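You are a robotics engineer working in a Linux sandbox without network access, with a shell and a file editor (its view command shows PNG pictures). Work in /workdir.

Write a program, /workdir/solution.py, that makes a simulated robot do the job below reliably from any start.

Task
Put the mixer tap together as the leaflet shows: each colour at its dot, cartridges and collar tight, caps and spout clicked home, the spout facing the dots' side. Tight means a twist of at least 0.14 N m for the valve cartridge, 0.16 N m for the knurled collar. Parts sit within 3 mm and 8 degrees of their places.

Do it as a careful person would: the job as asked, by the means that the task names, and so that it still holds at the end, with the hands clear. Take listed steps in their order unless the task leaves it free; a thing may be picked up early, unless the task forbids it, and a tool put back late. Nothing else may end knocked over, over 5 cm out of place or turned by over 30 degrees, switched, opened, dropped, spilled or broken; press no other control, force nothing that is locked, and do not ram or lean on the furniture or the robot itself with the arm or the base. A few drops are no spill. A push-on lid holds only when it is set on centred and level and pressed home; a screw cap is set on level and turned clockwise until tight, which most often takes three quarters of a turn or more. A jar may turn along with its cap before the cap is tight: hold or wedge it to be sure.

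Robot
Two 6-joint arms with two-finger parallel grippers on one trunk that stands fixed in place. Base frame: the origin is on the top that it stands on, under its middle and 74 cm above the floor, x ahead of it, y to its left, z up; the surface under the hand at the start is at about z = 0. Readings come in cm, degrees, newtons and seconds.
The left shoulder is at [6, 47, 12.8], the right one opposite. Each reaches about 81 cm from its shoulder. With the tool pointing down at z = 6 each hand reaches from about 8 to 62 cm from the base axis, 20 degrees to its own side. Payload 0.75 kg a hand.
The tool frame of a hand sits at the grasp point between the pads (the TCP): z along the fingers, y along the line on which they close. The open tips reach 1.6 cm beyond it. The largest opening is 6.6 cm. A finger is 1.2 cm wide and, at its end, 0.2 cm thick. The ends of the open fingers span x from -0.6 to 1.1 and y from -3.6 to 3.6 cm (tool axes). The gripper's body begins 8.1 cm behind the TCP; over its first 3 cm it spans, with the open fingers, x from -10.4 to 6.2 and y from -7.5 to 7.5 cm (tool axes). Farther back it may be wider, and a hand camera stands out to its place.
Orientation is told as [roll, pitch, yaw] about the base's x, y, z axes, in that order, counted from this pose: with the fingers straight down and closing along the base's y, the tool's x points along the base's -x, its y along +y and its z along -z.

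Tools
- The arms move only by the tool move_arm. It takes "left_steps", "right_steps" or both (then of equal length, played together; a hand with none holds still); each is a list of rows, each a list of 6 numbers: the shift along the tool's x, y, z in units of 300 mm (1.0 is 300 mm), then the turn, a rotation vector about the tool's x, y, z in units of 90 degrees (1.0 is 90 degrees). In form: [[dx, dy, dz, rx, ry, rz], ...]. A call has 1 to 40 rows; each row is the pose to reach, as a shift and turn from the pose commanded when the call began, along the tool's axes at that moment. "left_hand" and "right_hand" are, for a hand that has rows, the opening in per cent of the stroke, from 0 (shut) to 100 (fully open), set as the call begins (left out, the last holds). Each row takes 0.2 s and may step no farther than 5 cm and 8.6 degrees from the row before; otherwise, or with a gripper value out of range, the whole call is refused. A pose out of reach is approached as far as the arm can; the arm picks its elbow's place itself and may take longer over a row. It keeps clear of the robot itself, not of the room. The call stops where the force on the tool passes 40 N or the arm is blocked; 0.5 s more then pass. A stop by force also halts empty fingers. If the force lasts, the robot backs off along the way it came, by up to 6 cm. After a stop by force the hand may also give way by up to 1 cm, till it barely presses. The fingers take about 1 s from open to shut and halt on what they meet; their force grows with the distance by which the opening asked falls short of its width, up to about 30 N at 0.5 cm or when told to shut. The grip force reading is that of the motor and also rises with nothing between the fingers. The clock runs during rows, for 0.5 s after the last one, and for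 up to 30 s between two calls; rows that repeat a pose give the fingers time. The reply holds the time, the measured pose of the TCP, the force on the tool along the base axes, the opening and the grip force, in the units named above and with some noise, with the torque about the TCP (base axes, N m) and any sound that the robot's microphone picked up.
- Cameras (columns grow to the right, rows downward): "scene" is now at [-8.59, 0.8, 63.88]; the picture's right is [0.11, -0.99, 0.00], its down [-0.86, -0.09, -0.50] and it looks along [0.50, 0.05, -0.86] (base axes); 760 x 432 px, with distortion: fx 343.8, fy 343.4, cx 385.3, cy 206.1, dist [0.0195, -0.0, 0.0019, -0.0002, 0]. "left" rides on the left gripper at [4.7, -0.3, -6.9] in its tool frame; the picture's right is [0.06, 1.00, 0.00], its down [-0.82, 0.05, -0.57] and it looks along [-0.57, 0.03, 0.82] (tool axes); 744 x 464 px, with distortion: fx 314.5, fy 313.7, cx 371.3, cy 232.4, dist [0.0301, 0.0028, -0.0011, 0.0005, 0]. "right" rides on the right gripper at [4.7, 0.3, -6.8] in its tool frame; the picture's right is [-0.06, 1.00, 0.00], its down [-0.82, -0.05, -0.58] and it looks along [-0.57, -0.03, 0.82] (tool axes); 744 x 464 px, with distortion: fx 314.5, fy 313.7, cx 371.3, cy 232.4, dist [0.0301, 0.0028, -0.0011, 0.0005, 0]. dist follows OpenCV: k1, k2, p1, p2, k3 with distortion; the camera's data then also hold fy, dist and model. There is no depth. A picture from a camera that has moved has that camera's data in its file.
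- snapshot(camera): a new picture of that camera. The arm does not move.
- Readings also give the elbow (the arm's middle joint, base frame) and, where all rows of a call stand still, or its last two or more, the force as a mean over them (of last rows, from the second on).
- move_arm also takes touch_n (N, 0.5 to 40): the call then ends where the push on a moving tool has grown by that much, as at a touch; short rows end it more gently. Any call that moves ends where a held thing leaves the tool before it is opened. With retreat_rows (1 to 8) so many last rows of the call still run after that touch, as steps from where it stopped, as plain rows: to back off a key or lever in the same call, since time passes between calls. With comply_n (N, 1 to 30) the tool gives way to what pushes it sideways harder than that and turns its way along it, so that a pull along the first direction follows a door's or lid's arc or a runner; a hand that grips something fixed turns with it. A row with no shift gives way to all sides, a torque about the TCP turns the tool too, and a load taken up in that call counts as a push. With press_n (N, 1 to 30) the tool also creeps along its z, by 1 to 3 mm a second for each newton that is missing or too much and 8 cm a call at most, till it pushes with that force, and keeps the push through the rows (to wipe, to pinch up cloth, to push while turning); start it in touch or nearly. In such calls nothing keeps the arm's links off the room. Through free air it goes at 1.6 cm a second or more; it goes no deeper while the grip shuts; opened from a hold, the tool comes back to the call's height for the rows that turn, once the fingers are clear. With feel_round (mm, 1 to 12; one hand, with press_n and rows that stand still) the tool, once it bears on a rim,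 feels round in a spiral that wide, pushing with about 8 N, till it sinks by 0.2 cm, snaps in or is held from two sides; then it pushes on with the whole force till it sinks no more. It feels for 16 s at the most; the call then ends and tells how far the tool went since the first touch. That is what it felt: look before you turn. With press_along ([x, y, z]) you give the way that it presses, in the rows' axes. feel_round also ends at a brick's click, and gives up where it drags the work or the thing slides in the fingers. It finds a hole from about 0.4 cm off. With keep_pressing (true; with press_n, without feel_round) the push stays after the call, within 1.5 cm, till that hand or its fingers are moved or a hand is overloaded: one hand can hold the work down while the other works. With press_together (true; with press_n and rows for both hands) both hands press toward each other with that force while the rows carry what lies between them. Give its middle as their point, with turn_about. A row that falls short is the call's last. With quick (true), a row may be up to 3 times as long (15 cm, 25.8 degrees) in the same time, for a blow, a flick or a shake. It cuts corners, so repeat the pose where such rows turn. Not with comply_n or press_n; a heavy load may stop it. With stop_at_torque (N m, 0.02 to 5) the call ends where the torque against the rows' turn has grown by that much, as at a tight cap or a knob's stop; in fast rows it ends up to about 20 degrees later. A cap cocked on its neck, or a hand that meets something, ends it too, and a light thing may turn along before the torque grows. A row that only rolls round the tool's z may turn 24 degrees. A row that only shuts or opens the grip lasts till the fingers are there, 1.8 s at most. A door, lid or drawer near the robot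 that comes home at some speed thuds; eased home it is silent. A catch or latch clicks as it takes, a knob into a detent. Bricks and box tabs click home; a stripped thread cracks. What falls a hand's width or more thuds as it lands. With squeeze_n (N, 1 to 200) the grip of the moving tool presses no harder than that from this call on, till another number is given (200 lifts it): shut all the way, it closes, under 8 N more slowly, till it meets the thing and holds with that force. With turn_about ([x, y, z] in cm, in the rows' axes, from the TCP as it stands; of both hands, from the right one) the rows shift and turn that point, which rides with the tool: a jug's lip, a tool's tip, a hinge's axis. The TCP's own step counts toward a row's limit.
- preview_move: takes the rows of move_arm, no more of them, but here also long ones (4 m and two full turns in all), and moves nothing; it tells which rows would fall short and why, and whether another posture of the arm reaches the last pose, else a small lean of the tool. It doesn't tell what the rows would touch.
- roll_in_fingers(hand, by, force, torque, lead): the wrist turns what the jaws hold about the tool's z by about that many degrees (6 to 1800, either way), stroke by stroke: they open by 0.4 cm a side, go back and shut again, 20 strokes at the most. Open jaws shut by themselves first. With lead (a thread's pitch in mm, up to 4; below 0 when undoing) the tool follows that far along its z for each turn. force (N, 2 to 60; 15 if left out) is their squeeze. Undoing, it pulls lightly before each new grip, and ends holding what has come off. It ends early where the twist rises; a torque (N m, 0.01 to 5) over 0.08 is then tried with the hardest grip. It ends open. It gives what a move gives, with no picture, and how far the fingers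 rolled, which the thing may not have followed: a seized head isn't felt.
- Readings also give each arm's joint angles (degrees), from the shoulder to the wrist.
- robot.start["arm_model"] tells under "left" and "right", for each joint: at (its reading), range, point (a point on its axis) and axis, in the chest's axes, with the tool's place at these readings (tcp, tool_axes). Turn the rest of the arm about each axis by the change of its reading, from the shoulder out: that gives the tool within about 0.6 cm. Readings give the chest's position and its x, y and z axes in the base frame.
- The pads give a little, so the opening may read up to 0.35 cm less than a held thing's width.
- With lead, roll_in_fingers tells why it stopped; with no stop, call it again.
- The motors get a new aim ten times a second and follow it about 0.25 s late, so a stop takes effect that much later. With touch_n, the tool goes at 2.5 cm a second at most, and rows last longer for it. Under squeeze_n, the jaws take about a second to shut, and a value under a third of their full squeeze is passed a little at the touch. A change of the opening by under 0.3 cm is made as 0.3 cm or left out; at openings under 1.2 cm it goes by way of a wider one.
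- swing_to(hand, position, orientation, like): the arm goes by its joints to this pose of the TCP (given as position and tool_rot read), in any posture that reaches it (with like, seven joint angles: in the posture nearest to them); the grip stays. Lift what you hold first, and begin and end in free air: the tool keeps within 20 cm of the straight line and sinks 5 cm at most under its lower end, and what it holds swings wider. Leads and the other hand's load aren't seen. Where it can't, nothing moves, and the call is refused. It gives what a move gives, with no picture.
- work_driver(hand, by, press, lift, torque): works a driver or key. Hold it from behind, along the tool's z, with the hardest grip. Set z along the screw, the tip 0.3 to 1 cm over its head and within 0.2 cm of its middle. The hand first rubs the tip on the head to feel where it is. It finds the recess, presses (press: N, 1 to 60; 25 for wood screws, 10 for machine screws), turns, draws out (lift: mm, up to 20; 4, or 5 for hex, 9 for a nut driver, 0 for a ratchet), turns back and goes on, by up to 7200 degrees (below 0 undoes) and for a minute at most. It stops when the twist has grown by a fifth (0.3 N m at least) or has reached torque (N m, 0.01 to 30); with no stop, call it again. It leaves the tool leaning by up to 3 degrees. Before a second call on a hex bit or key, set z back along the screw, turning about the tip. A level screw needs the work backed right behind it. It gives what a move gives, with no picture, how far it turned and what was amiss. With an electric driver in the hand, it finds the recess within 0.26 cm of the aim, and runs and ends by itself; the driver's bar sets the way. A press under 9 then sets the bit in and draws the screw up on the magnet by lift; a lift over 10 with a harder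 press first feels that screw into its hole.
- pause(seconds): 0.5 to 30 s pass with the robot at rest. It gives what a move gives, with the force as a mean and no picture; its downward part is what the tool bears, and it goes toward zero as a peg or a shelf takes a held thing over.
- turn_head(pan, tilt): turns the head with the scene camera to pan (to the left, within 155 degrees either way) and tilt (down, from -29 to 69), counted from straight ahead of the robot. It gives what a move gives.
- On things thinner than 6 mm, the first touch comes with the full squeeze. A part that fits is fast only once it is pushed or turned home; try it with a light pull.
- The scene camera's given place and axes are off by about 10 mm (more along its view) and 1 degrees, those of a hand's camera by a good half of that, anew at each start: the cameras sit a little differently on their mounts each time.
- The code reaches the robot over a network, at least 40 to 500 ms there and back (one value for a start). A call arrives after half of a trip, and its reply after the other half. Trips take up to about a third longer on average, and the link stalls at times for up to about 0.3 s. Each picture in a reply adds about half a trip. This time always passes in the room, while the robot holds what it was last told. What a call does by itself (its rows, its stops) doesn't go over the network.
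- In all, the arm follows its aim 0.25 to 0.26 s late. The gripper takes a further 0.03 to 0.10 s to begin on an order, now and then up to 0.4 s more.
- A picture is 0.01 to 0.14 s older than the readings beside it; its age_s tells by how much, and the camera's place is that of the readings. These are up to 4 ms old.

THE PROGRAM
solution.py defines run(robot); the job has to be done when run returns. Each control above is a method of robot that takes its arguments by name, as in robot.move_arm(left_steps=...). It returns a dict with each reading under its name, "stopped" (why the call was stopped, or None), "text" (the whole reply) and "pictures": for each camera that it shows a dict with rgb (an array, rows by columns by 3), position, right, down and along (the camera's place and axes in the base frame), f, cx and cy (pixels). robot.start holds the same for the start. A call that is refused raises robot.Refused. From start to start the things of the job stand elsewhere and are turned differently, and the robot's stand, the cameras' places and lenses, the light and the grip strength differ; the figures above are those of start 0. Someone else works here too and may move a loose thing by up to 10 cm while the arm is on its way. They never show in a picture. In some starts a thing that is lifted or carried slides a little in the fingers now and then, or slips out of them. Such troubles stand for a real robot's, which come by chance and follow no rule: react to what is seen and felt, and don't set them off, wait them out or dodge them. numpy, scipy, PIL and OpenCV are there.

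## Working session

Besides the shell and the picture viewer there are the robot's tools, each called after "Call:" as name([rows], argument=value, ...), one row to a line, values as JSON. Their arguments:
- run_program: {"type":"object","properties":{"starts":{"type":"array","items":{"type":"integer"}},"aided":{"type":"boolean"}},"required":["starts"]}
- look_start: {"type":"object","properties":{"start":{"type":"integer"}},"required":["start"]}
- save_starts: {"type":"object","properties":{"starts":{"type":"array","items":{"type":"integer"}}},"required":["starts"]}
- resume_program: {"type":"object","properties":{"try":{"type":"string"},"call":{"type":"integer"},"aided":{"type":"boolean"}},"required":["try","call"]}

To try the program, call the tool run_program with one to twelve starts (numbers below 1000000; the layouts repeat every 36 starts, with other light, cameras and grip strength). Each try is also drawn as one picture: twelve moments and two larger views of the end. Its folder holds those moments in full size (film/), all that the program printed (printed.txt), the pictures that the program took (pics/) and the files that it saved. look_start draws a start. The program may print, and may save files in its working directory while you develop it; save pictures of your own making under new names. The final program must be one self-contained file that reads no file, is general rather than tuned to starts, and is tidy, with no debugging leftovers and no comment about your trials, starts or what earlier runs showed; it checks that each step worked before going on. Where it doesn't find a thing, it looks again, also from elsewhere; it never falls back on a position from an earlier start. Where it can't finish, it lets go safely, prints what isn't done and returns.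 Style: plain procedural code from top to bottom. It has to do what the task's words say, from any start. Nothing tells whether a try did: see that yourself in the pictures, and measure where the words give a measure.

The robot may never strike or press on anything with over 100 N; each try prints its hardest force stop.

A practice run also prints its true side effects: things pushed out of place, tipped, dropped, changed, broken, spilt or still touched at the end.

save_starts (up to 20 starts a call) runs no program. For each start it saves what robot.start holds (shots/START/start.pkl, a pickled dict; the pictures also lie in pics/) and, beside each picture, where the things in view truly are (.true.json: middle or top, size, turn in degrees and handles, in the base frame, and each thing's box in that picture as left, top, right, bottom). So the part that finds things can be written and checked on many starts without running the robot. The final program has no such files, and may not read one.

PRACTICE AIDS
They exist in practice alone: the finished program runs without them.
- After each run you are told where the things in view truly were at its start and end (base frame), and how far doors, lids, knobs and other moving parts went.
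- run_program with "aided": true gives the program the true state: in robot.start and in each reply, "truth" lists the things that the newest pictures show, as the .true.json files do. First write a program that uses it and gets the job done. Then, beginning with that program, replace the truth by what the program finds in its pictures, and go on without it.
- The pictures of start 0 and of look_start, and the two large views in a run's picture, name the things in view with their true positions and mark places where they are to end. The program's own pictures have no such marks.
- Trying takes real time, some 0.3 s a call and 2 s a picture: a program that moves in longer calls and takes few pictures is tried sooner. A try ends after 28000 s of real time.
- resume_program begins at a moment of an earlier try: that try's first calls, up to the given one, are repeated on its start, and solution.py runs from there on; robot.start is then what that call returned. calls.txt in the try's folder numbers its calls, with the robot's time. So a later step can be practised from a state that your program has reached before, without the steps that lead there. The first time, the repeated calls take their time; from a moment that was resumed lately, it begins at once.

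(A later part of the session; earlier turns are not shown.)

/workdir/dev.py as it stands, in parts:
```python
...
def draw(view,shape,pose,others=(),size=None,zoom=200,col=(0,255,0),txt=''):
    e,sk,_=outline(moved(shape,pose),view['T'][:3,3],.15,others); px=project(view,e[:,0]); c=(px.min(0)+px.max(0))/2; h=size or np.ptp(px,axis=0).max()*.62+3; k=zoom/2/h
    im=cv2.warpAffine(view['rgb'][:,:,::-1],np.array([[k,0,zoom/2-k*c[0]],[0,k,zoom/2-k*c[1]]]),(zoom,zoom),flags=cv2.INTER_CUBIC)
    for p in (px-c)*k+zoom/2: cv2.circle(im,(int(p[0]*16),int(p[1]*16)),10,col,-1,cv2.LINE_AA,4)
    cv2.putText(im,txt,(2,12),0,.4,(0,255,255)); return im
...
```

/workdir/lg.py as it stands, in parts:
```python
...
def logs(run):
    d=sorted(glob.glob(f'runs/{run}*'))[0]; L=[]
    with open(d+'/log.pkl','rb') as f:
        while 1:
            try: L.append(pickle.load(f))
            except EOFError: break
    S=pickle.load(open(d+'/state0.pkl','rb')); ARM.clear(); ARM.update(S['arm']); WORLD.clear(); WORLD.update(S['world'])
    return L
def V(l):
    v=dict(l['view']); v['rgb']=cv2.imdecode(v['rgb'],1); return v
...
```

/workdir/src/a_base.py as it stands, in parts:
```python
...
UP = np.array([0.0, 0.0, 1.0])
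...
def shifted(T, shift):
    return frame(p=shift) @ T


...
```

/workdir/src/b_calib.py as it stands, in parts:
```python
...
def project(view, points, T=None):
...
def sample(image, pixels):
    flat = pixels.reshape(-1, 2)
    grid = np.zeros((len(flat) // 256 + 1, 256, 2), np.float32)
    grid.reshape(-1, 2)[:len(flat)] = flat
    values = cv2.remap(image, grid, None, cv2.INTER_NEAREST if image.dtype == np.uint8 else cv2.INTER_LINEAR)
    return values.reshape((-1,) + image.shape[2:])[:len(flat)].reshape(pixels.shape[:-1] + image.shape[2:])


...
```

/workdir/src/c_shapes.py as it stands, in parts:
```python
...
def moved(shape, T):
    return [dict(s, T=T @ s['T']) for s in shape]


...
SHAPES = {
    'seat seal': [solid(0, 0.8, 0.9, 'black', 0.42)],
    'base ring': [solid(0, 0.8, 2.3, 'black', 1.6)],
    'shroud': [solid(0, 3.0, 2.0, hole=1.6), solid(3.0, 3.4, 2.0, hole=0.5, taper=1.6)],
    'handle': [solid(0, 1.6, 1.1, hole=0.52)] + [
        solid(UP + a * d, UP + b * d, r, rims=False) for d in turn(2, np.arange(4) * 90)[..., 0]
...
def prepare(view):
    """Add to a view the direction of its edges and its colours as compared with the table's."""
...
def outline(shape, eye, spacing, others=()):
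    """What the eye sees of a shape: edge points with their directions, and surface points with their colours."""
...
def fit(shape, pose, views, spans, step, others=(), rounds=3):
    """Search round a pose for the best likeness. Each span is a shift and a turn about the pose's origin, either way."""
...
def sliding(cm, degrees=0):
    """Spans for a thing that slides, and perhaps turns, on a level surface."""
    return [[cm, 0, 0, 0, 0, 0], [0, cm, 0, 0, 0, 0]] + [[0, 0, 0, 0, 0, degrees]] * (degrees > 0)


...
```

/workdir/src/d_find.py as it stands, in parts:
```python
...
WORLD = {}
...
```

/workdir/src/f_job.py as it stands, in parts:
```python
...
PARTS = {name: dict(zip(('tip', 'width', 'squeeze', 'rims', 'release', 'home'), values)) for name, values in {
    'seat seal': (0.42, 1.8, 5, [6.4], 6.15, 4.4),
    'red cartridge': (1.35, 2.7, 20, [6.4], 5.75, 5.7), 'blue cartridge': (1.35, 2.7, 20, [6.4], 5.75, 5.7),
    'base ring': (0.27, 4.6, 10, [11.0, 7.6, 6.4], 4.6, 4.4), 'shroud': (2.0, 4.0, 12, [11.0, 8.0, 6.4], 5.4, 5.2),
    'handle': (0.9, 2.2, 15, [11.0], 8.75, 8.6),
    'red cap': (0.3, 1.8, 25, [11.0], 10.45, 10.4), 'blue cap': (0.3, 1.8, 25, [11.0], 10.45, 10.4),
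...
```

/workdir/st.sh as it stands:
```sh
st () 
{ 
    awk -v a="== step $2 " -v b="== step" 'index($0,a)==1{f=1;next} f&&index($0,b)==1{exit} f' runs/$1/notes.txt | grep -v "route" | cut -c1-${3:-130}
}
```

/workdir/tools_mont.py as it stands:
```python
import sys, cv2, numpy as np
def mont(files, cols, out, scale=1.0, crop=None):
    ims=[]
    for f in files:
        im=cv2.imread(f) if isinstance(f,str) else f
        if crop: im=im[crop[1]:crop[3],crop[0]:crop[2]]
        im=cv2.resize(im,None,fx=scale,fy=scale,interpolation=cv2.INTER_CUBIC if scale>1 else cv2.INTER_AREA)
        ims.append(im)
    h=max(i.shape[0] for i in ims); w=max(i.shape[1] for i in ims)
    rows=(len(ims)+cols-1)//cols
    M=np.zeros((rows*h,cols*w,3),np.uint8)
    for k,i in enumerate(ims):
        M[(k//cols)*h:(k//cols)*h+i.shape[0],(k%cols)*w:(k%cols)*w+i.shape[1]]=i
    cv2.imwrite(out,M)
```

```bash
cd /workdir; cat t13.py; cat t4.py; cat dev.py; cat t24.py; cat t8.py
```

```text
from dev import *
def state(f):
    S=pickle.load(open(f,'rb')); ARM.clear(); ARM.update(S['arm']); WORLD.clear(); WORLD.update(S['world'])
def world(s):
    W=pickle.load(open(f'tmp/w{s}.pkl','rb')); WORLD.clear(); WORLD.update(W['world']); ARM.clear(); ARM.update(W['arm']); WORLD['things']=W['things']; furnish(); WORLD['seats']={}
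    for h in SIDE:
        ARM[h].update(q=aloft(h,*PARKED),load=None)
        for b,y in WORLD['bosses'].items():
            seat=WORLD['tap']@frame(p=[0,y,0])
            if np.isfinite(strain(h,tip_frame(seat[:3,3]+11.5*UP,SIDE[h]*45))): WORLD['seats'][h,b]=seat
def limiter(h,T,opening,room):
    f=finger_points(opening); out=[]
    for nm,P,m in (('fing',carry(T,f[:,:3]),f[:,3]),('body',carry(T,HAND_BODY),.8),('arm',np.linspace(forward(h,joints_for(h,T))[1],T[:3,3]-21.6*T[:3,2],5),4.5)):
        d,i=room.query(P); k=(d-m).argmin(); out.append(((d-m)[k],nm,room.data[i[k]].round(1)))
        if nm=='body': out.append((P[:,2].min()-.6,'table',0))
        out.append((distance_to_room(P,cKDTree([[999,0,0]]),3).min()-np.max(m),'bounds '+nm,0))
    return min(out,key=lambda o:o[0])
def why(th):
    room=obstacles(th); n=th['name']; print(n,th['pose'][:3,3],'axis',th['pose'][:3,2],'bounds',np.round(WORLD['bounds']),'leaflet',WORLD['leaflet'][:3,3],[(t['name'],t['pose'][:2,3].round()) for t in WORLD['things'] if t is not th and length(t['pose'][:2,3]-th['pose'][:2,3])<11])
    for h in SIDE:
        B=[]
        for g in grips(n):
            F=th['pose']@symmetries(n)@g['T']; st=np.array([F,backed(F,2),backed(F,HOVER),shifted(F,LIFT*UP)]); s=strain(h,st); ok=np.isfinite(s).all(0)
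            if ok.any():
                gp=gaps(h,joints_for(h,st[:,ok]),g['opening'],room); k=gp.min(0).argmax(); B.append((gp.min(0)[k],np.degrees(np.arctan2(F[ok][k][2,0],-F[ok][k][2,2])),heading_of(F[ok][k]@frame(DOWN)),gp[:,k],g['width'],st[:,ok][gp[:,k].argmin(),k],g['opening']))
        for b in sorted(B,key=lambda b:-b[0])[:3]: print('  ',h,'pitch %.0f head %.0f'%b[1:3],b[3],b[4],limiter(h,b[5],b[6],room)[1:])
def near(n,x,y): return min([t for t in WORLD['things'] if n in t['name']],key=lambda t:length(t['pose'][:2,3]-[x,y]))
def describe(T): return '%.0f/%.0f/%.0f' % (np.degrees(np.arctan2(-T[0, 1], T[1, 1])), np.degrees(np.arctan2(T[2, 0], -T[2, 2])),np.degrees(np.arcsin(T[2,1])))
if __name__=='__main__':
    for s,n,x,y in ((1,'handle',49,-29),(2,'red cartridge',0,0),(7,'handle',3,-32),(9,'bush',52,-22),(4,'cap',0,36)):
        world(s); th=near(n,x,y); t0=time.time(); m=plan(th,'middle' if n=='bush' else 'blue')
        if m is None: why(th)
        else: print(s,n,m['hand'],'%.1f'%m['cost'],m['grip']['rank'],m['grip']['width'],describe(th['pose']@m['turn']@m['grip']['T']),m['place'] is not None and m['place'][:2,3],'%.1fs'%(time.time()-t0))
from dev import *
def describe(T): return '%.0f/%.0f' % (np.degrees(np.arctan2(-T[0, 1], T[1, 1])), np.degrees(np.arctan2(T[2, 0], -T[2, 2])))
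for s in S31[int(sys.argv[1])::2]:
    W=pickle.load(open(f'tmp/w{s}.pkl','rb')); WORLD.clear(); WORLD.update(W['world']); ARM.clear(); ARM.update(W['arm']); WORLD['things']=W['things']; furnish()
    WORLD['seats']={}
    for h in SIDE:
        ARM[h].update(q=aloft(h,*PARKED),load=None)
        for b,y in WORLD['bosses'].items():
            seat=WORLD['tap']@frame(p=[0,y,0])
            if np.isfinite(strain(h,tip_frame(seat[:3,3]+11.5*UP,SIDE[h]*45))): WORLD['seats'][h,b]=seat
    out=[]; t0=time.time(); tight=[]
    for name,boss in LEAFLET:
        loose=[t for t in WORLD['things'] if t['name']==name and not t.get('fitted')]
        th=max(loose,key=lambda t:(t['pose']-WORLD['tap'])[1,3]*WORLD['bosses'][boss]); o=name[:2]+name[-3:]+':'
        for k in range(5):
            m=plan(th,boss)
            if m is None: o+='NONE%s'%th['pose'][:2,3].round(); th['fitted']=True; break
            h,g=m['hand'],m['grip']; T=th['pose']@m['turn']@g['T']; o+=h[0]+describe(T).split('/')[1]+('(%.0f)'%m['cost'] if m['cost']>(4 if m['place'] is None else 10) else '')
            if name=='spout': o+=' h%d z%.0f'%(g['heading'],g['T'][2,3])
            q=joints_for(h,backed(T,HOVER)); c,t=route(h,q,g['opening'],obstacles(),np.zeros((0,3))); tight.append(DEBUG['lack'][0])
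            ARM[h]['q']=joints_for(h,shifted(T,(LIFT+(name=='spout'))*UP)); P=PARTS[name]
            goal=shifted(m['place'],LIFT*UP) if m['place'] is not None else shifted(WORLD['seats'].get((h,boss),WORLD['tap'])@yawed(m['angle']),(P['rims'][0]+ENTRY)*UP)
            q=joints_for(h,goal@g['T']); c,t=route(h,q,g['width'],obstacles(th),carry(np.linalg.inv(g['T']),skin(SHAPES[name],.8))); tight.append(DEBUG['lack'][0]); ARM[h]['q']=q
            if max(tight[-2:])>.2: o+='!%.1f,%.1f'%tuple(tight[-2:])
            if m['place'] is None: th['pose']=shifted(WORLD['seats'].get((h,boss),WORLD['tap'])@yawed(m['angle']),P['home']*UP); th['fitted']=True; break
            th['pose']=m['place']
        if name=='spout' and m:
            for k in range(5):
                a=wrap(heading_of(WORLD['tap'])+180-heading_of(th['pose'])); m=plan_swivel(th,a); o+=' %s%.0f/%.0f(%.0f)'%(m['hand'][0],m['angle'],a,m['cost']); th['pose']=th['pose']@yawed(m['angle'])
                if m['angle']==a: break
        if '(' in o or '!' in o or 'NONE' in o or 'dge' in o or name=='spout': out.append(o)
    print(s,'%.0fs'%(time.time()-t0),' '.join(out),flush=True)
import pickle,sys,time,glob
for f in sorted(glob.glob('/workdir/src/[a-y]_*.py')): exec(compile(open(f).read(),f,'exec'))
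from tools_mont import mont
np.set_printoptions(precision=2,suppress=True,linewidth=220)
DEBUG={}
def setup(start):
    for h in SIDE:
        T=read_tool(h,start); M=np.linalg.inv(T)@stated_pose(start['pictures'][h])
        ARM[h]={'base':np.eye(4),'offset':np.zeros(6),'tips':frame(p=[.38,0,1.6]),'stated mount':M,'mount':M,'width':6.6}
def load(s,tags='p'):
    D=pickle.load(open(f'runs/025_start{s}/log.pkl','rb')); setup(D['start'])
    return D,[view_of(l['cam'],l['pic']) for l in D['log'] if l['tag'] in tags]
NAMES=['seat seal','base ring','shroud','handle']*2+['strainer','bush','spout seal','red cartridge','red cap','blue cartridge','blue cap','collar']
def true_pose(n,t):
    c=np.array(t['centre'])
    if 'cart' in n and t['tilt']>45: return frame(turn(2,t['yaw'])@turn(1,90),np.r_[c[:2],1.35]-2.9*turn(2,t['yaw'])[:,0])
    return frame(turn(2,t['yaw']),[c[0],c[1],0])
def draw(view,shape,pose,others=(),size=None,zoom=200,col=(0,255,0),txt=''):
    e,sk,_=outline(moved(shape,pose),view['T'][:3,3],.15,others); px=project(view,e[:,0]); c=(px.min(0)+px.max(0))/2; h=size or np.ptp(px,axis=0).max()*.62+3; k=zoom/2/h
    im=cv2.warpAffine(view['rgb'][:,:,::-1],np.array([[k,0,zoom/2-k*c[0]],[0,k,zoom/2-k*c[1]]]),(zoom,zoom),flags=cv2.INTER_CUBIC)
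    for p in (px-c)*k+zoom/2: cv2.circle(im,(int(p[0]*16),int(p[1]*16)),10,col,-1,cv2.LINE_AA,4)
    cv2.putText(im,txt,(2,12),0,.4,(0,255,255)); return im
def seeing(views,p,n=6):
    V=[v for v in views if sample(prepare(v)['clear'],project(v,p+np.array([[1.5,0,0],[-1.5,0,0],[0,1.5,0],[0,-1.5,0]]))).all()]
    return sorted(V,key=lambda v:length(v['T'][:3,3]-p)**2/(v['T'][2,3]-p[2]))[:n]
XY=[[1,0,0,0,0,0],[0,1,0,0,0,0]]
def note(*a): print(*a)
def load31(s):
    D=pickle.load(open(f'runs/031_start{s}/survey.pkl','rb')); ARM.clear(); ARM.update(D['arm'])
    for v in D['views']: v['rgb']=cv2.imdecode(v['rgb'],1); v['hand']=v['camera']
    return D['views'],D['truth']
S31=[1,2,3,4,5,6,7,8,9,15]
def pack(V): return [dict({k:x for k,x in v.items() if k not in('edges','colours','clear')},rgb=cv2.imencode('.png',v['rgb'])[1]) for v in V]
def unpack(V): return [dict(v,rgb=cv2.imdecode(v['rgb'],1)) for v in V]
def loadk(s,tag='k'):
    D=pickle.load(open(f'tmp/{tag}{s}.pkl','rb')); ARM.clear(); ARM.update(D['arm']); D['views']=unpack(D['views']); return D

def armstate(): return {h:{k:x for k,x in ARM[h].items() if k!='finger misfit'} for h in ARM}
def refingers(V):
    for h in SIDE:
        keep=dict(ARM[h]); sight_fingers(h,[v for v in V if v['hand']==h and v['width']>6.4][:13]); keep['finger misfit']=ARM[h]['finger misfit']; ARM[h]=keep
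import json,os
def picture(f):
    j=json.load(open(f+'.json')); j['rgb']=cv2.imread(f+'.png')[:,:,::-1]; return j
def load_survey(run):
    d=sorted(glob.glob(f'runs/{run}*'))[0]; S=pickle.load(open(d+'/state0.pkl','rb')); ARM.clear(); WORLD.clear()
    for h in SIDE:
        M=S['arm'][h]['stated mount']; ARM[h]={'base':np.eye(4),'offset':np.zeros(6),'tips':frame(p=[.38,0,1.6]),'stated mount':M,'mount':M,'width':6.6,'load':None}
    fs=sorted((f[:-4] for f in os.listdir(d+'/pics') if f.endswith('png') and not f.startswith('000')),key=lambda f:int(f.split('_')[0]))[:26]
    class R:
        def snapshot(s,camera): return {'pictures':{camera:picture(d+'/pics/'+s.f)}}
    r=R(); V=[]
    for f in fs: r.f=f; V.append(look(r,f.split('_')[1]))
    return V
from dev import *
V=load_survey('045_start52'); calibrate(V); find_tap(V); find_rack(V); T=find_things(V,[n for n,_ in LEAFLET])
print(len(T),[(round(s,2),p[:2,3].round(1)) for p,s,n in DEBUG['tries'] if n=='bush'])
spot=np.array([43.6,-35.8,0]); pose,sc=recognise('bush',spot,V,1.8); print(pose[:3,3],sc,open_table()[length(TABLE-spot)<.3])
mont([draw(v,SHAPES['bush'],pose,size=40) for v in best_views(V,spot,4)],4,'tmp/m.png')
P=plan_view(V,TABLE+1.1*UP); cells=open_table(); k=length(TABLE-pose[:3,3])<1
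w=patches(P[...,LABEL['white']],1.0); e=patches(P[...,0],1.0); print('white',w[k].max(),'edge',e[k].max(),[ (s[:2].round(), (w*e)[length(TABLE-s)<.1][0].round(4)) for s in peaks(w*e*cells,14,2)],(w*e)[k].max())
ims=[draw(v,SHAPES['bush'],pose,size=40) for v in best_views(V,spot,4)]
ims+=[draw(dict(v,rgb=np.dstack([v['colours']*25,(v['colours']==LABEL['white'])*255,v['colours']*0]).astype(np.uint8)),SHAPES['bush'],pose,size=40) for v in best_views(V,spot,4)]
mont(ims,4,'tmp/m.png')
from lg import *
ims=[]
for r in sys.argv[1].split(','):
    L=logs(r); S=[l for l in L if eval(sys.argv[2],dict(n=l.get('name',''),t=l['tag'],c=l['calls']))][:int(sys.argv[3])]
    ims+=[tile(l,zoom=int(sys.argv[5]) if len(sys.argv)>5 else 240,size=int(sys.argv[4])) for l in S]; ims+=[ims[0]*0]*(int(sys.argv[3])-len(S))
mont(ims,min(int(sys.argv[3])*max(1,6//int(sys.argv[3])),8),'tmp/m.png',1)
```

```bash
cd /workdir; cat t23.py; python3 t23.py 045 | tail -30; . ./st.sh; st 045_start45 6; st 045_start45 7 | head -12; st 045_start37 10;  st 045_start37 11; cat lg.py
```

```text
import sys,glob,re,numpy as np,collections
def vec(s): return [np.array(x.replace(',',' ').split(),float) for x in re.findall(r'\[([-\d., e]+)\]',s)]
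D=collections.defaultdict(list)
for d in sorted(sum([glob.glob(f'runs/{r}*') for r in sys.argv[1].split(',')],[])):
    name=None; seq=[]
    for l in list(open(d+'/notes.txt'))+['end']:
        m=re.match(r'  down (\d+\.\d+)',l)
        if 'heard' in l: continue
        if seq and (not m or m[1]!=seq[-1][0]):
            D[name.split()[-1] if 'seal' not in name else name,seq[0][0]].append([s[1] for s in seq]); seq=[]
        if m: seq.append((m[1],vec(l)[2][2]))
        k=re.match(r'([a-z ]+?) (red|blue|middle) (left|right)',l)
        if k: name=k[1]
for k,v in D.items():
    one=np.array([s[0] for s in v if len(s)==1]); print(k,len(one),'%.2f..%.2f sd %.2f'%(one.min(),one.max(),one.std()),'hi',np.sort(one)[-3:],' | '.join(' '.join('%d'%(x*100) for x in s[:8]) for s in v if len(s)>1)[:260])
('seat seal', '6.15') 24 -0.09..0.25 sd 0.08 hi [0.15 0.17 0.25] 28 31 34 33 31 31 33 36 | 31 32 32 31 31 39 31 33
('cartridge', '5.85') 20 -0.11..0.28 sd 0.09 hi [0.11 0.16 0.28] 31 33 -17
('ring', '10.45') 20 -0.16..0.27 sd 0.11 hi [0.16 0.23 0.27] 
('ring', '7.05') 19 -0.27..0.14 sd 0.10 hi [0.06 0.09 0.14] 30 16
('ring', '5.85') 19 -0.20..0.23 sd 0.11 hi [0.14 0.16 0.23] 42 26
('shroud', '10.45') 19 -0.22..0.10 sd 0.09 hi [0.04 0.06 0.1 ] 31 20
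('shroud', '7.45') 17 -0.21..0.22 sd 0.12 hi [0.07 0.19 0.22] 36 32 15 | 41 32 33 28 27 | 37 -21
('shroud', '5.85') 19 -0.20..0.25 sd 0.14 hi [0.18 0.18 0.25] 84 47 41 30 28 34 34 33
('handle', '10.45') 14 -0.31..0.27 sd 0.14 hi [0.13 0.23 0.27] 85 85 86 93 86 87 86 83 | 86 94 86 87 90 89 90 84 | 92 85 88 84 87 84 80 86 | 81 78 78 80 80 81 82 84 | 94 94 97 91 94 95 96 97 | 109 104 101 101 109 105 104 103 | 102 99 99 98 96 99 100 100 | 57 70 6 | 35 9 | 81 83 84 1 | 43 55 10
('cap', '10.45') 9 -0.03..0.20 sd 0.09 hi [0.17 0.18 0.2 ] 39 27 | 37 22 | 38 28 14 | 50 56 44 30 8 | 28 -15 | 34 -4 | 68 60 27
('strainer', '7.15') 7 -0.01..0.23 sd 0.10 hi [0.23 0.23 0.23] 
('bush', '6.85') 5 -0.07..0.15 sd 0.08 hi [-0.01  0.03  0.15] 30 13 | 34 -4
('spout seal', '7.40') 7 -0.23..0.21 sd 0.14 hi [0.09 0.15 0.21] 
('collar', '6.85') 7 -0.23..0.05 sd 0.09 hi [-0.05 -0.04  0.05] 
('spout', '7.25') 7 -0.22..0.17 sd 0.13 hi [0.04 0.07 0.17] 
shroud red left [24.7  25.02] cost 0.0 head -60 pitch 0 
  locate [-0.05 -0.18  0.  ] 0.57
  locate [0.02 0.02 0.  ] 0.58
  at [ 0.02 -0.04  0.02]
  shut 3.77
  in hand [0. 0. 0.] 1.08 w 3.77
  down 10.45 [0. 0.] [ 0.04 -0.01 -0.02] [-0.03  0.16 -0.1 ] [-0.8  1.6 -2.1]
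  down 7.45 [0. 0.] [-0.    0.03 -0.  ] [-0.04  0.14  0.41] [-4.   4.3 -2. ]
  down 7.45 [0.16 0.  ] [ 0.03  0.   -0.05] [ 0.02 -0.08  0.32] [-1.6  1.  -0.8]
  down 7.45 [0.08 0.14] [ 0.03  0.03 -0.01] [-0.01 -0.    0.33] [-1.6  2.6  1.3]
  down 7.45 [-0.08  0.14] [ 0.06 -0.    0.03] [ 0.1  -0.09  0.28] [ 0.5 -0.9  2. ]
  down 7.45 [-0.16  0.  ] [0.02 0.04 0.09] [ 0.08 -0.02  0.27] [ 2.8 -3.1  4.9]
  down 5.85 [0. 0.] [ 0.2  -0.11  0.77] [ 0.27 -0.24  0.84] [ 3.2 -4.3  9.2]
  down 5.85 [0.16 0.  ] [-0.02  0.02  0.03] [ 0.08 -0.15  0.47] [ 2.1 -2.3  4.8]
  down 5.85 [0.08 0.14] [-0.04  0.04  0.01] [ 0.13 -0.13  0.41] [ 1.  -3.1  4.6]
  down 5.85 [-0.08  0.14] [ 0.01 -0.03  0.04] [0.01 0.04 0.3 ] [-2.3  3.1  0.7]
  down 5.85 [-0.16  0.  ] [ 0.03 -0.03  0.1 ] [ 0.07 -0.02  0.29] [-3.4  4.3  1. ]
  down 5.85 [-0.08 -0.14] [ 0.01 -0.03  0.06] [ 0.09 -0.12  0.34] [ 1.4 -1.8  5.1]
  down 5.85 [ 0.08 -0.14] [ 0.05 -0.07  0.04] [ 0.03 -0.06  0.34] [-4.1  4.2  2.6]
  down 5.85 [0.32 0.  ] [ 0.01  0.05 -0.09] [ 0.01 -0.01  0.33] [ 1.  -2.   5.3]
  down 5.85 [0.25 0.21] [ 0.07  0.03 -0.01] [ 0.07 -0.03  0.23] [ 0.1 -1.1  4.5]
  down [ 0.01 -0.05  0.45] [-2.4  1.3  0.5]
  placed [34.2, 11.1, 9.4] tilt 27 yaw -94.0
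shroud blue right [23.42 -1.52] cost 0.0 head 75 pitch 0 
  locate [0.48 0.88 0.  ] 0.01
  FAILED [23.52 -1.38  6.79] 
  found again [-6.22  2.15  0.  ]
shroud blue right [17.2   0.62] cost 0.9 head 150 pitch -10 
  locate [0.05 0.1  0.  ] 0.52
  locate [ 0.06 -0.04  0.  ] 0.51
  at [0.02 0.09 0.13]
  shut 3.85
  in hand [0. 0. 0.] 0.81 w 3.85
  down 10.45 [0. 0.] [-0.01  0.04 -0.17] [-0.1  -0.06  0.1 ] [-1.4 -2.  -2.8]
  down 7.45 [0. 0.] [-0.07  0.03  0.04] [-0.08 -0.1   0.02] [-0.9 -0.8 -3.2]
red cap red right [ 21.52 -11.76] cost 5.4 head -0 pitch -10 ('relay', array([39.6,  1.6,  0. ]))
  locate [-0.03  0.1   0.  ] 0.68
  locate [-0.02  0.04  0.  ] 0.67
  at [ 0.01 -0.11  0.11]
  shut 1.67
  in hand [0. 0. 0.] 0.86 w 1.67
red cap red left [39.6  1.6] cost 0.0 head -60 pitch 0 
  locate [0.12 0.12 0.  ] 0.53
  locate [-0.04  0.06  0.  ] 0.60
  FAILED [39.81  1.61  0.7 ] 
red cap red left [39.68  1.78] cost 0.1 head -105 pitch 0 
  locate [0.1  0.04 0.  ] 0.60
  locate [ 0.02 -0.1   0.  ] 0.70
  at [ 0.03 -0.02 -0.15]
  shut 1.68
  in hand [0. 0. 0.] 0.99 w 1.68
  down 10.45 [0. 0.] [ 0.   -0.02  0.16] [ 0.06 -0.08  0.39] [-0.5 -1.5  1.6]
  down 10.45 [0.16 0.  ] [ 0.01 -0.    0.17] [ 0.08 -0.14  0.27] [ 0.1 -0.9 -0.1]
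  placed [30.0, 5.3, 11.2] tilt 43 yaw 97.0
  press 0.5 [ 0.07 -0.07 -0.  ] [ 1.2 -2.   4.7] [ 0.16  0.1  -0.01] 
  press 0.9 [ 0.18 -0.27  0.02] [ 2.5 -5.1  9.6] [ 0.17  0.17 -0.01] 
  press 1.3 [ 0.11 -0.14  0.01] [ 3.  -5.1 11.5] [ 0.2   0.12 -0.03] 
  press 1.7 [ 0.11 -0.14 -0.01] [ 2.3 -4.7 14.4] [0.21 0.11 0.  ] 
  press 2.1 [ 0.1  -0.13 -0.02] [ 1.9 -4.5 17. ] [0.2  0.11 0.02] 
  press 2.5 [ 0.09 -0.14 -0.02] [ 2.4 -3.4 20.1] [ 0.21  0.13 -0.01] 
  press 2.9 [ 0.1  -0.15 -0.02] [ 1.5 -4.5 24.5] [ 0.23  0.13 -0.02] 
  press 3.3 [ 0.08 -0.16 -0.03] [ 1.7 -3.4 26.6] [ 0.25  0.17 -0.01] 
  press 3.7 [ 0.08 -0.17 -0.04] [ 2.1 -4.4 32.7] [ 0.26  0.16 -0.02] 
  placed [30.0, 5.2, 11.2] tilt 43 yaw 97.0
from dev import *
def logs(run):
    d=sorted(glob.glob(f'runs/{run}*'))[0]; L=[]
    with open(d+'/log.pkl','rb') as f:
        while 1:
            try: L.append(pickle.load(f))
            except EOFError: break
    S=pickle.load(open(d+'/state0.pkl','rb')); ARM.clear(); ARM.update(S['arm']); WORLD.clear(); WORLD.update(S['world'])
    return L
def V(l):
    v=dict(l['view']); v['rgb']=cv2.imdecode(v['rgb'],1); return v
def tile(l,zoom=240,size=None,outl=True):
    v=V(l); n=l.get('name') or l['boss']+' boss'; sh=SHAPES[n]; pose=l['pose'] if 'pose' in l else WORLD['seats'][v['hand'],l['boss']]
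    if n=='spout': sh=sh+SHAPES['spigot']; im=v['rgb'][:,:,::-1].copy(); e=outline(moved(sh,pose),v['T'][:3,3],.15)[0]; [cv2.circle(im,(int(p[0]),int(p[1])),1,(0,255,0),-1) for p in project(v,e[:,0]).clip(-1e3,1e3)]; return cv2.resize(im[:,140:604],(zoom,zoom),interpolation=cv2.INTER_AREA)[::-1,::-1].copy()
    im=draw(v,sh,pose,size=size,zoom=zoom)[::-1,::-1].copy(); cv2.putText(im,'%s %d'%(l['tag'],l['calls']),(2,12),0,.4,(0,255,255)); return im
if __name__=='__main__':
    L=logs(sys.argv[1]); ims=[tile(l,size=None if l['tag']=='seat' else 75 if 'ring' not in l['name'] and 'handle' not in l['name'] and 'collar' not in l['name'] else 110) for l in L if eval(sys.argv[2],dict(n=l.get('name',''),t=l['tag'],c=l['calls']))]
    mont(ims[:int(sys.argv[3]) if len(sys.argv)>3 else 24],6,'tmp/m.png',1)
```

```bash
cd /workdir; for d in runs/045_*; do grep -h "heard" $d/notes.txt | grep call | while read l; do c=${l##* }; echo "$l $(grep "^$c " $d/calls.txt | cut -c1-40)"; done; done | awk '{$1=$1};1' | sed 's/call [0-9]* [0-9]* [0-9.]*//' | cut -c1-60| sort | uniq -c; head -5 runs/045_start38/calls.txt; tail -2 runs/045_start38/calls.txt; grep -h "shut" runs/045_start38/notes.txt | tr '\n' ' '
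```

```text
     22 ['heard: snap']  s move_arm
1 0.9 s swing_to
2 3.1 s move_arm
3 4.2 s swing_to
4 8.3 s move_arm
5 10.0 s move_arm
1039 2067.9 s snapshot
1040 2072.2 s move_arm
  shut 1.69   shut 1.71   shut 2.6   shut 2.6   shut 2.58   shut 2.6   shut 2.58   shut 2.58   shut 4.48   shut 4.41   shut 4.41   shut 3.84   shut 3.86   shut 2.36   shut 2.13   shut 1.65   shut 1.69   shut 1.67   shut 1.69   shut 2.43   shut 2.43   shut 1.58   shut 4.28   shut 1.75   shut 1.73   shut 1.6 
```

```bash
cd /workdir; cat > t27.py <<'E'
import sys,glob,re,numpy as np
def vec(s): return [np.array(x.replace(',',' ').split(),float) for x in re.findall(r'\[([-\d., e]+)\]',s)]
R=[]
for d in sorted(glob.glob(f'runs/{sys.argv[1]}*')):
    name=None
    for l in open(d+'/notes.txt'):
        k=re.match(r'([a-z ]+?) (red|blue|middle) (left|right)',l)
        if k: name,hand=k[1],k[3]
        m=re.match(r'  down (\d+\.\d+)',l)
        if m and (name=='base ring' and m[1]!='5.85' or name=='shroud' and m[1]=='10.45' or name=='collar'):
            v=vec(l); R.append(np.r_[v[1],v[2],float(m[1]),hand=='left'])
R=np.array(R); np.set_printoptions(precision=3,suppress=True,linewidth=200)
print(len(R),R.mean(0),R.std(0)); print(np.corrcoef(R[:,:6].T).round(2))
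for h in (0,1): print(h,R[R[:,7]==h].mean(0),R[R[:,7]==h].std(0))
print(np.percentile(np.linalg.norm(R[:,3:5],axis=1),[50,75,90,97]))
E
python3 t27.py 045; cat t9.py | head -30
```

```text
69 [ 0.003  0.003  0.019 -0.003 -0.002 -0.012  9.05   0.594] [0.036 0.041 0.111 0.056 0.076 0.123 1.695 0.491]
[[ 1.    0.03  0.1   0.35  0.1   0.07]
 [ 0.03  1.   -0.38 -0.12  0.23  0.01]
 [ 0.1  -0.38  1.    0.11 -0.36  0.15]
 [ 0.35 -0.12  0.11  1.   -0.01  0.23]
 [ 0.1   0.23 -0.36 -0.01  1.   -0.26]
 [ 0.07  0.01  0.15  0.23 -0.26  1.  ]]
0 [-0.005  0.002  0.005 -0.02  -0.034 -0.016  9.229  0.   ] [0.043 0.038 0.118 0.057 0.07  0.102 1.639 0.   ]
1 [ 0.009  0.004  0.028  0.009  0.02  -0.01   8.928  1.   ] [0.028 0.043 0.106 0.051 0.072 0.135 1.722 0.   ]
[0.071 0.117 0.157 0.164]
from dev import *
M=[]
for d in sum([glob.glob('runs/%s*'%a) for a in sys.argv[1:]],[]): M+=pickle.load(open(d+'/moves.pkl','rb'))
s=np.array([SIDE[m[0]] for m in M]); q0,at,way,q=[np.array([m[k] for m in M]) for k in (1,2,3,4)]; load=np.array([str(m[6]) for m in M])
r=at-q; d=at-q0; small=(np.abs(d).max(1)<14)&(load!='spout')&(q[:,2]>42)&(np.abs(r).max(1)<1.2)
def rise(q,j,v):  # d(height of tool vector v)/d(joint j), per radian
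    e=np.eye(6)[j]*.01; return (forward('right',q+e)[0][:,2,v]-forward('right',q)[0][:,2,v])/np.radians(.01)
up=np.sin(np.radians(q[:,1]+ELBOW_BEND)); fo=np.sin(np.radians(q[:,1]+q[:,2]))
for j,F in ((1,[up,fo,way[:,1],way[:,1]*up]),(2,[fo,way[:,2]]),(3,[way[:,3]]),(4,[way[:,4]*0+1,way[:,4]]),(0,[way[:,0]])):
    X=np.array([rise(q,j,0),rise(q,j,2)]*(j>0)+F).T; u=small&(way[:,j]!=0)&(np.abs(d[:,j])>.2)
    c=least_squares(lambda c:X[u]@c-r[u,j],np.zeros(X.shape[1]),loss='soft_l1',f_scale=.15).x
    print(j,u.sum(),c,'%.2f -> %.2f'%(r[u,j].std(),(r[u,j]-X[u]@c).std()))
```

```bash
cd /workdir; cat t25.py; time python3 t25.py 045
```

```text
from lg import *
import collections
D=collections.defaultdict(list)
HOME={'seat seal':4.8,'red cartridge':8.6,'blue cartridge':8.6,'base ring':4.8,'shroud':6.9,'handle':9.4,'red cap':11.0,'blue cap':11.0,'strainer':4.8,'bush':5.9,'spout seal':7.0,'collar':7.6}
for d in sorted(sum([glob.glob(f'runs/{r}*') for r in sys.argv[1].split(',')],[])):
    L=logs(d[5:]); done=collections.defaultdict(list)
    for l in L:
        if l['tag']!='placed' or l['name']=='spout': continue
        n,b=l['name'],l['boss']; v=V(l); P=l['pose']; seat=shifted(P,-P[2,3]*UP+WORLD['seats'][v['hand'],b][2,3]*UP)
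        others=moved(SHAPES[b+' boss'],seat)+sum([moved(SHAPES[m],shifted(seat,z*UP)) for m,z in done[b]],[])
        done[b].append((n,PARTS[n]['home']-.5*('cart' in n)))
        sp=sliding(.3,10*(n=='handle'))+[[0,0,.15,0,0,0]]
        p,s=fit(SHAPES[n],P,[v],sp,.1,others,rounds=2)
        tt=[t for t in l['truth'] if t['name'].split()[-1]==n.split()[-1] and length(np.array(t['centre'][:2])-P[:2,3])<2.5]
        bad=''
        if tt and (abs(tt[0]['centre'][2]-HOME[n])>.15 or tt[0]['tilt']>6): bad='(z%.1f t%d)'%(tt[0]['centre'][2]-HOME[n],tt[0]['tilt'])
        # absent: the same outline in the picture taken before the part was there
        D[n.replace('red ','').replace('blue ','')].append((s,bad))
for n,v in D.items():
    g=np.sort([s for s,b in v if not b]); print(n,len(g),g[:4],'med %.2f'%np.median(g),' '.join('%.2f%s'%x for x in v if x[1]))
seat seal 19 [0.16 0.22 0.26 0.36] med 0.39 0.45(z0.2 t16) 0.66(z0.2 t17) 0.63(z0.2 t14) 0.66(z0.2 t17) 0.49(z0.4 t41)
cartridge 21 [0.3  0.4  0.45 0.47] med 0.57 
base ring 20 [0.29 0.34 0.37 0.38] med 0.47 
shroud 19 [0.39 0.42 0.5  0.5 ] med 0.53 0.40(z2.5 t27)
handle 18 [0.32 0.37 0.37 0.39] med 0.45 
cap 15 [0.49 0.57 0.58 0.58] med 0.61 0.42(z0.2 t43)
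strainer 7 [0.15 0.18 0.38 0.43] med 0.43 
bush 7 [0.53 0.64 0.64 0.66] med 0.66 
spout seal 6 [0.44 0.7  0.81 0.83] med 0.82 0.74(z0.3 t37)
collar 7 [0.46 0.48 0.53 0.55] med 0.55 
real	0m14.489s
user	0m13.690s
sys	0m0.974s
```

```bash
cd /workdir; cat > t28.py <<'E'
from lg import *
ims=[]
for d in sorted(glob.glob('runs/045*')):
    L=logs(d[5:])
    for l in L:
        if l['tag']!='placed' or l['name'] not in ('seat seal','strainer'): continue
        n,b=l['name'],l['boss']; v=V(l); P=l['pose']; seat=shifted(P,-P[2,3]*UP+WORLD['seats'][v['hand'],b][2,3]*UP)
        others=moved(SHAPES[b+' boss'],seat)
        p,s=fit(SHAPES[n],P,[v],sliding(.3)+[[0,0,.15,0,0,0]],.1,others,rounds=2)
        ims.append((s,draw(v,SHAPES[n],p,others,size=50,zoom=200,txt='%s %.2f'%(d[-2:],s))))
ims.sort(key=lambda i:i[0]); mont([i[1] for i in ims[:12]],6,'tmp/m.png',1)
E
python3 t28.py
```

```text
(no output)
```

View /workdir/tmp/m.png

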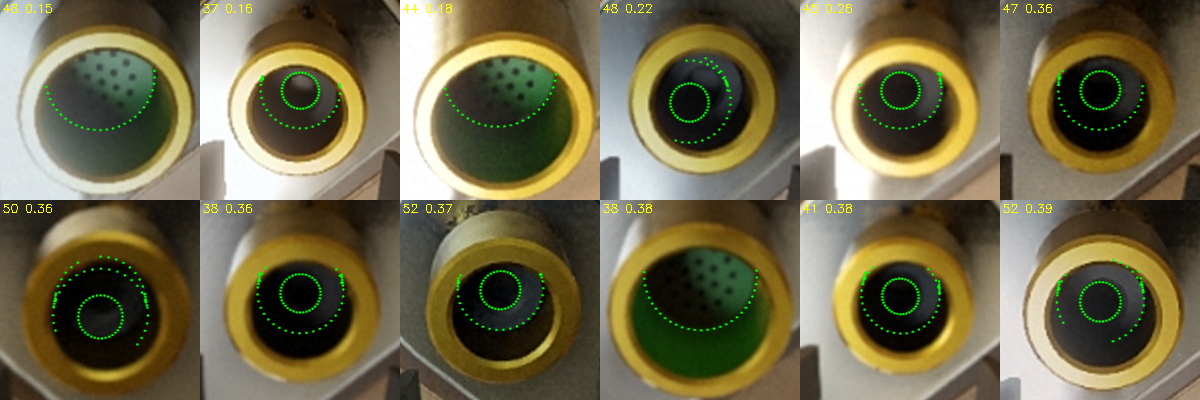

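```bash
cd /workdir; cat > t28.py <<'E'
from lg import *
import collections
D=collections.defaultdict(list); ims=[]
def share(v,n,P,others):
    e,sk,c=outline(moved(SHAPES[n],P),v['T'][:3,3],.15,others)
    return (sample(prepare(v)['colours'],project(v,sk))==c).mean()
for d in sorted(glob.glob('runs/045*')):
    L=logs(d[5:])
    for l in L:
        v=None
        if l['tag']=='placed' and l['name'] in ('seat seal','strainer','bush','spout seal'): ns,b,k=[l['name']],l['boss'],'in'
        elif l['tag']=='seat' and (l['view']['hand'],l['boss']) in WORLD['seats']: b,k=l['boss'],'empty'; ns=['strainer','bush','spout seal'] if b=='middle' else ['seat seal']
        else: continue
        v=V(l); seat=WORLD['seats'][v['hand'],b]
        for n in ns:
            s=share(v,n,shifted(seat,PARTS[n]['home']*UP),moved(SHAPES[b+' boss'],seat)); D[n,k].append(s)
            if n=='seat seal' and k=='empty': ims.append((s,draw(v,SHAPES[n],shifted(seat,4.4*UP),size=50,zoom=150,txt='%s %.2f'%(d[-2:],s))))
for k,v in sorted(D.items()): print(k,len(v),np.nanpercentile(v,[0,10,50,90,100]))
ims.sort(key=lambda i:-i[0]); mont([i[1] for i in ims[::len(ims)//8][:8]],8,'tmp/m.png',1)
E
python3 t28.py 2>/dev/null
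```

```text
('bush', 'empty') 32 [0.   0.   0.   0.12 0.5 ]
('bush', 'in') 7 [0.55 0.59 0.69 0.82 0.85]
('seat seal', 'empty') 48 [0.   0.   0.   0.11 0.16]
('seat seal', 'in') 24 [0.05 0.51 0.71 0.83 1.  ]
('spout seal', 'empty') 32 [0.   0.   0.   0.08 0.26]
('spout seal', 'in') 7 [0.   0.5  0.92 1.   1.  ]
('strainer', 'empty') 32 [0. 0. 0. 0. 0.]
('strainer', 'in') 7 [0.19 0.33 0.58 0.63 0.65]
```

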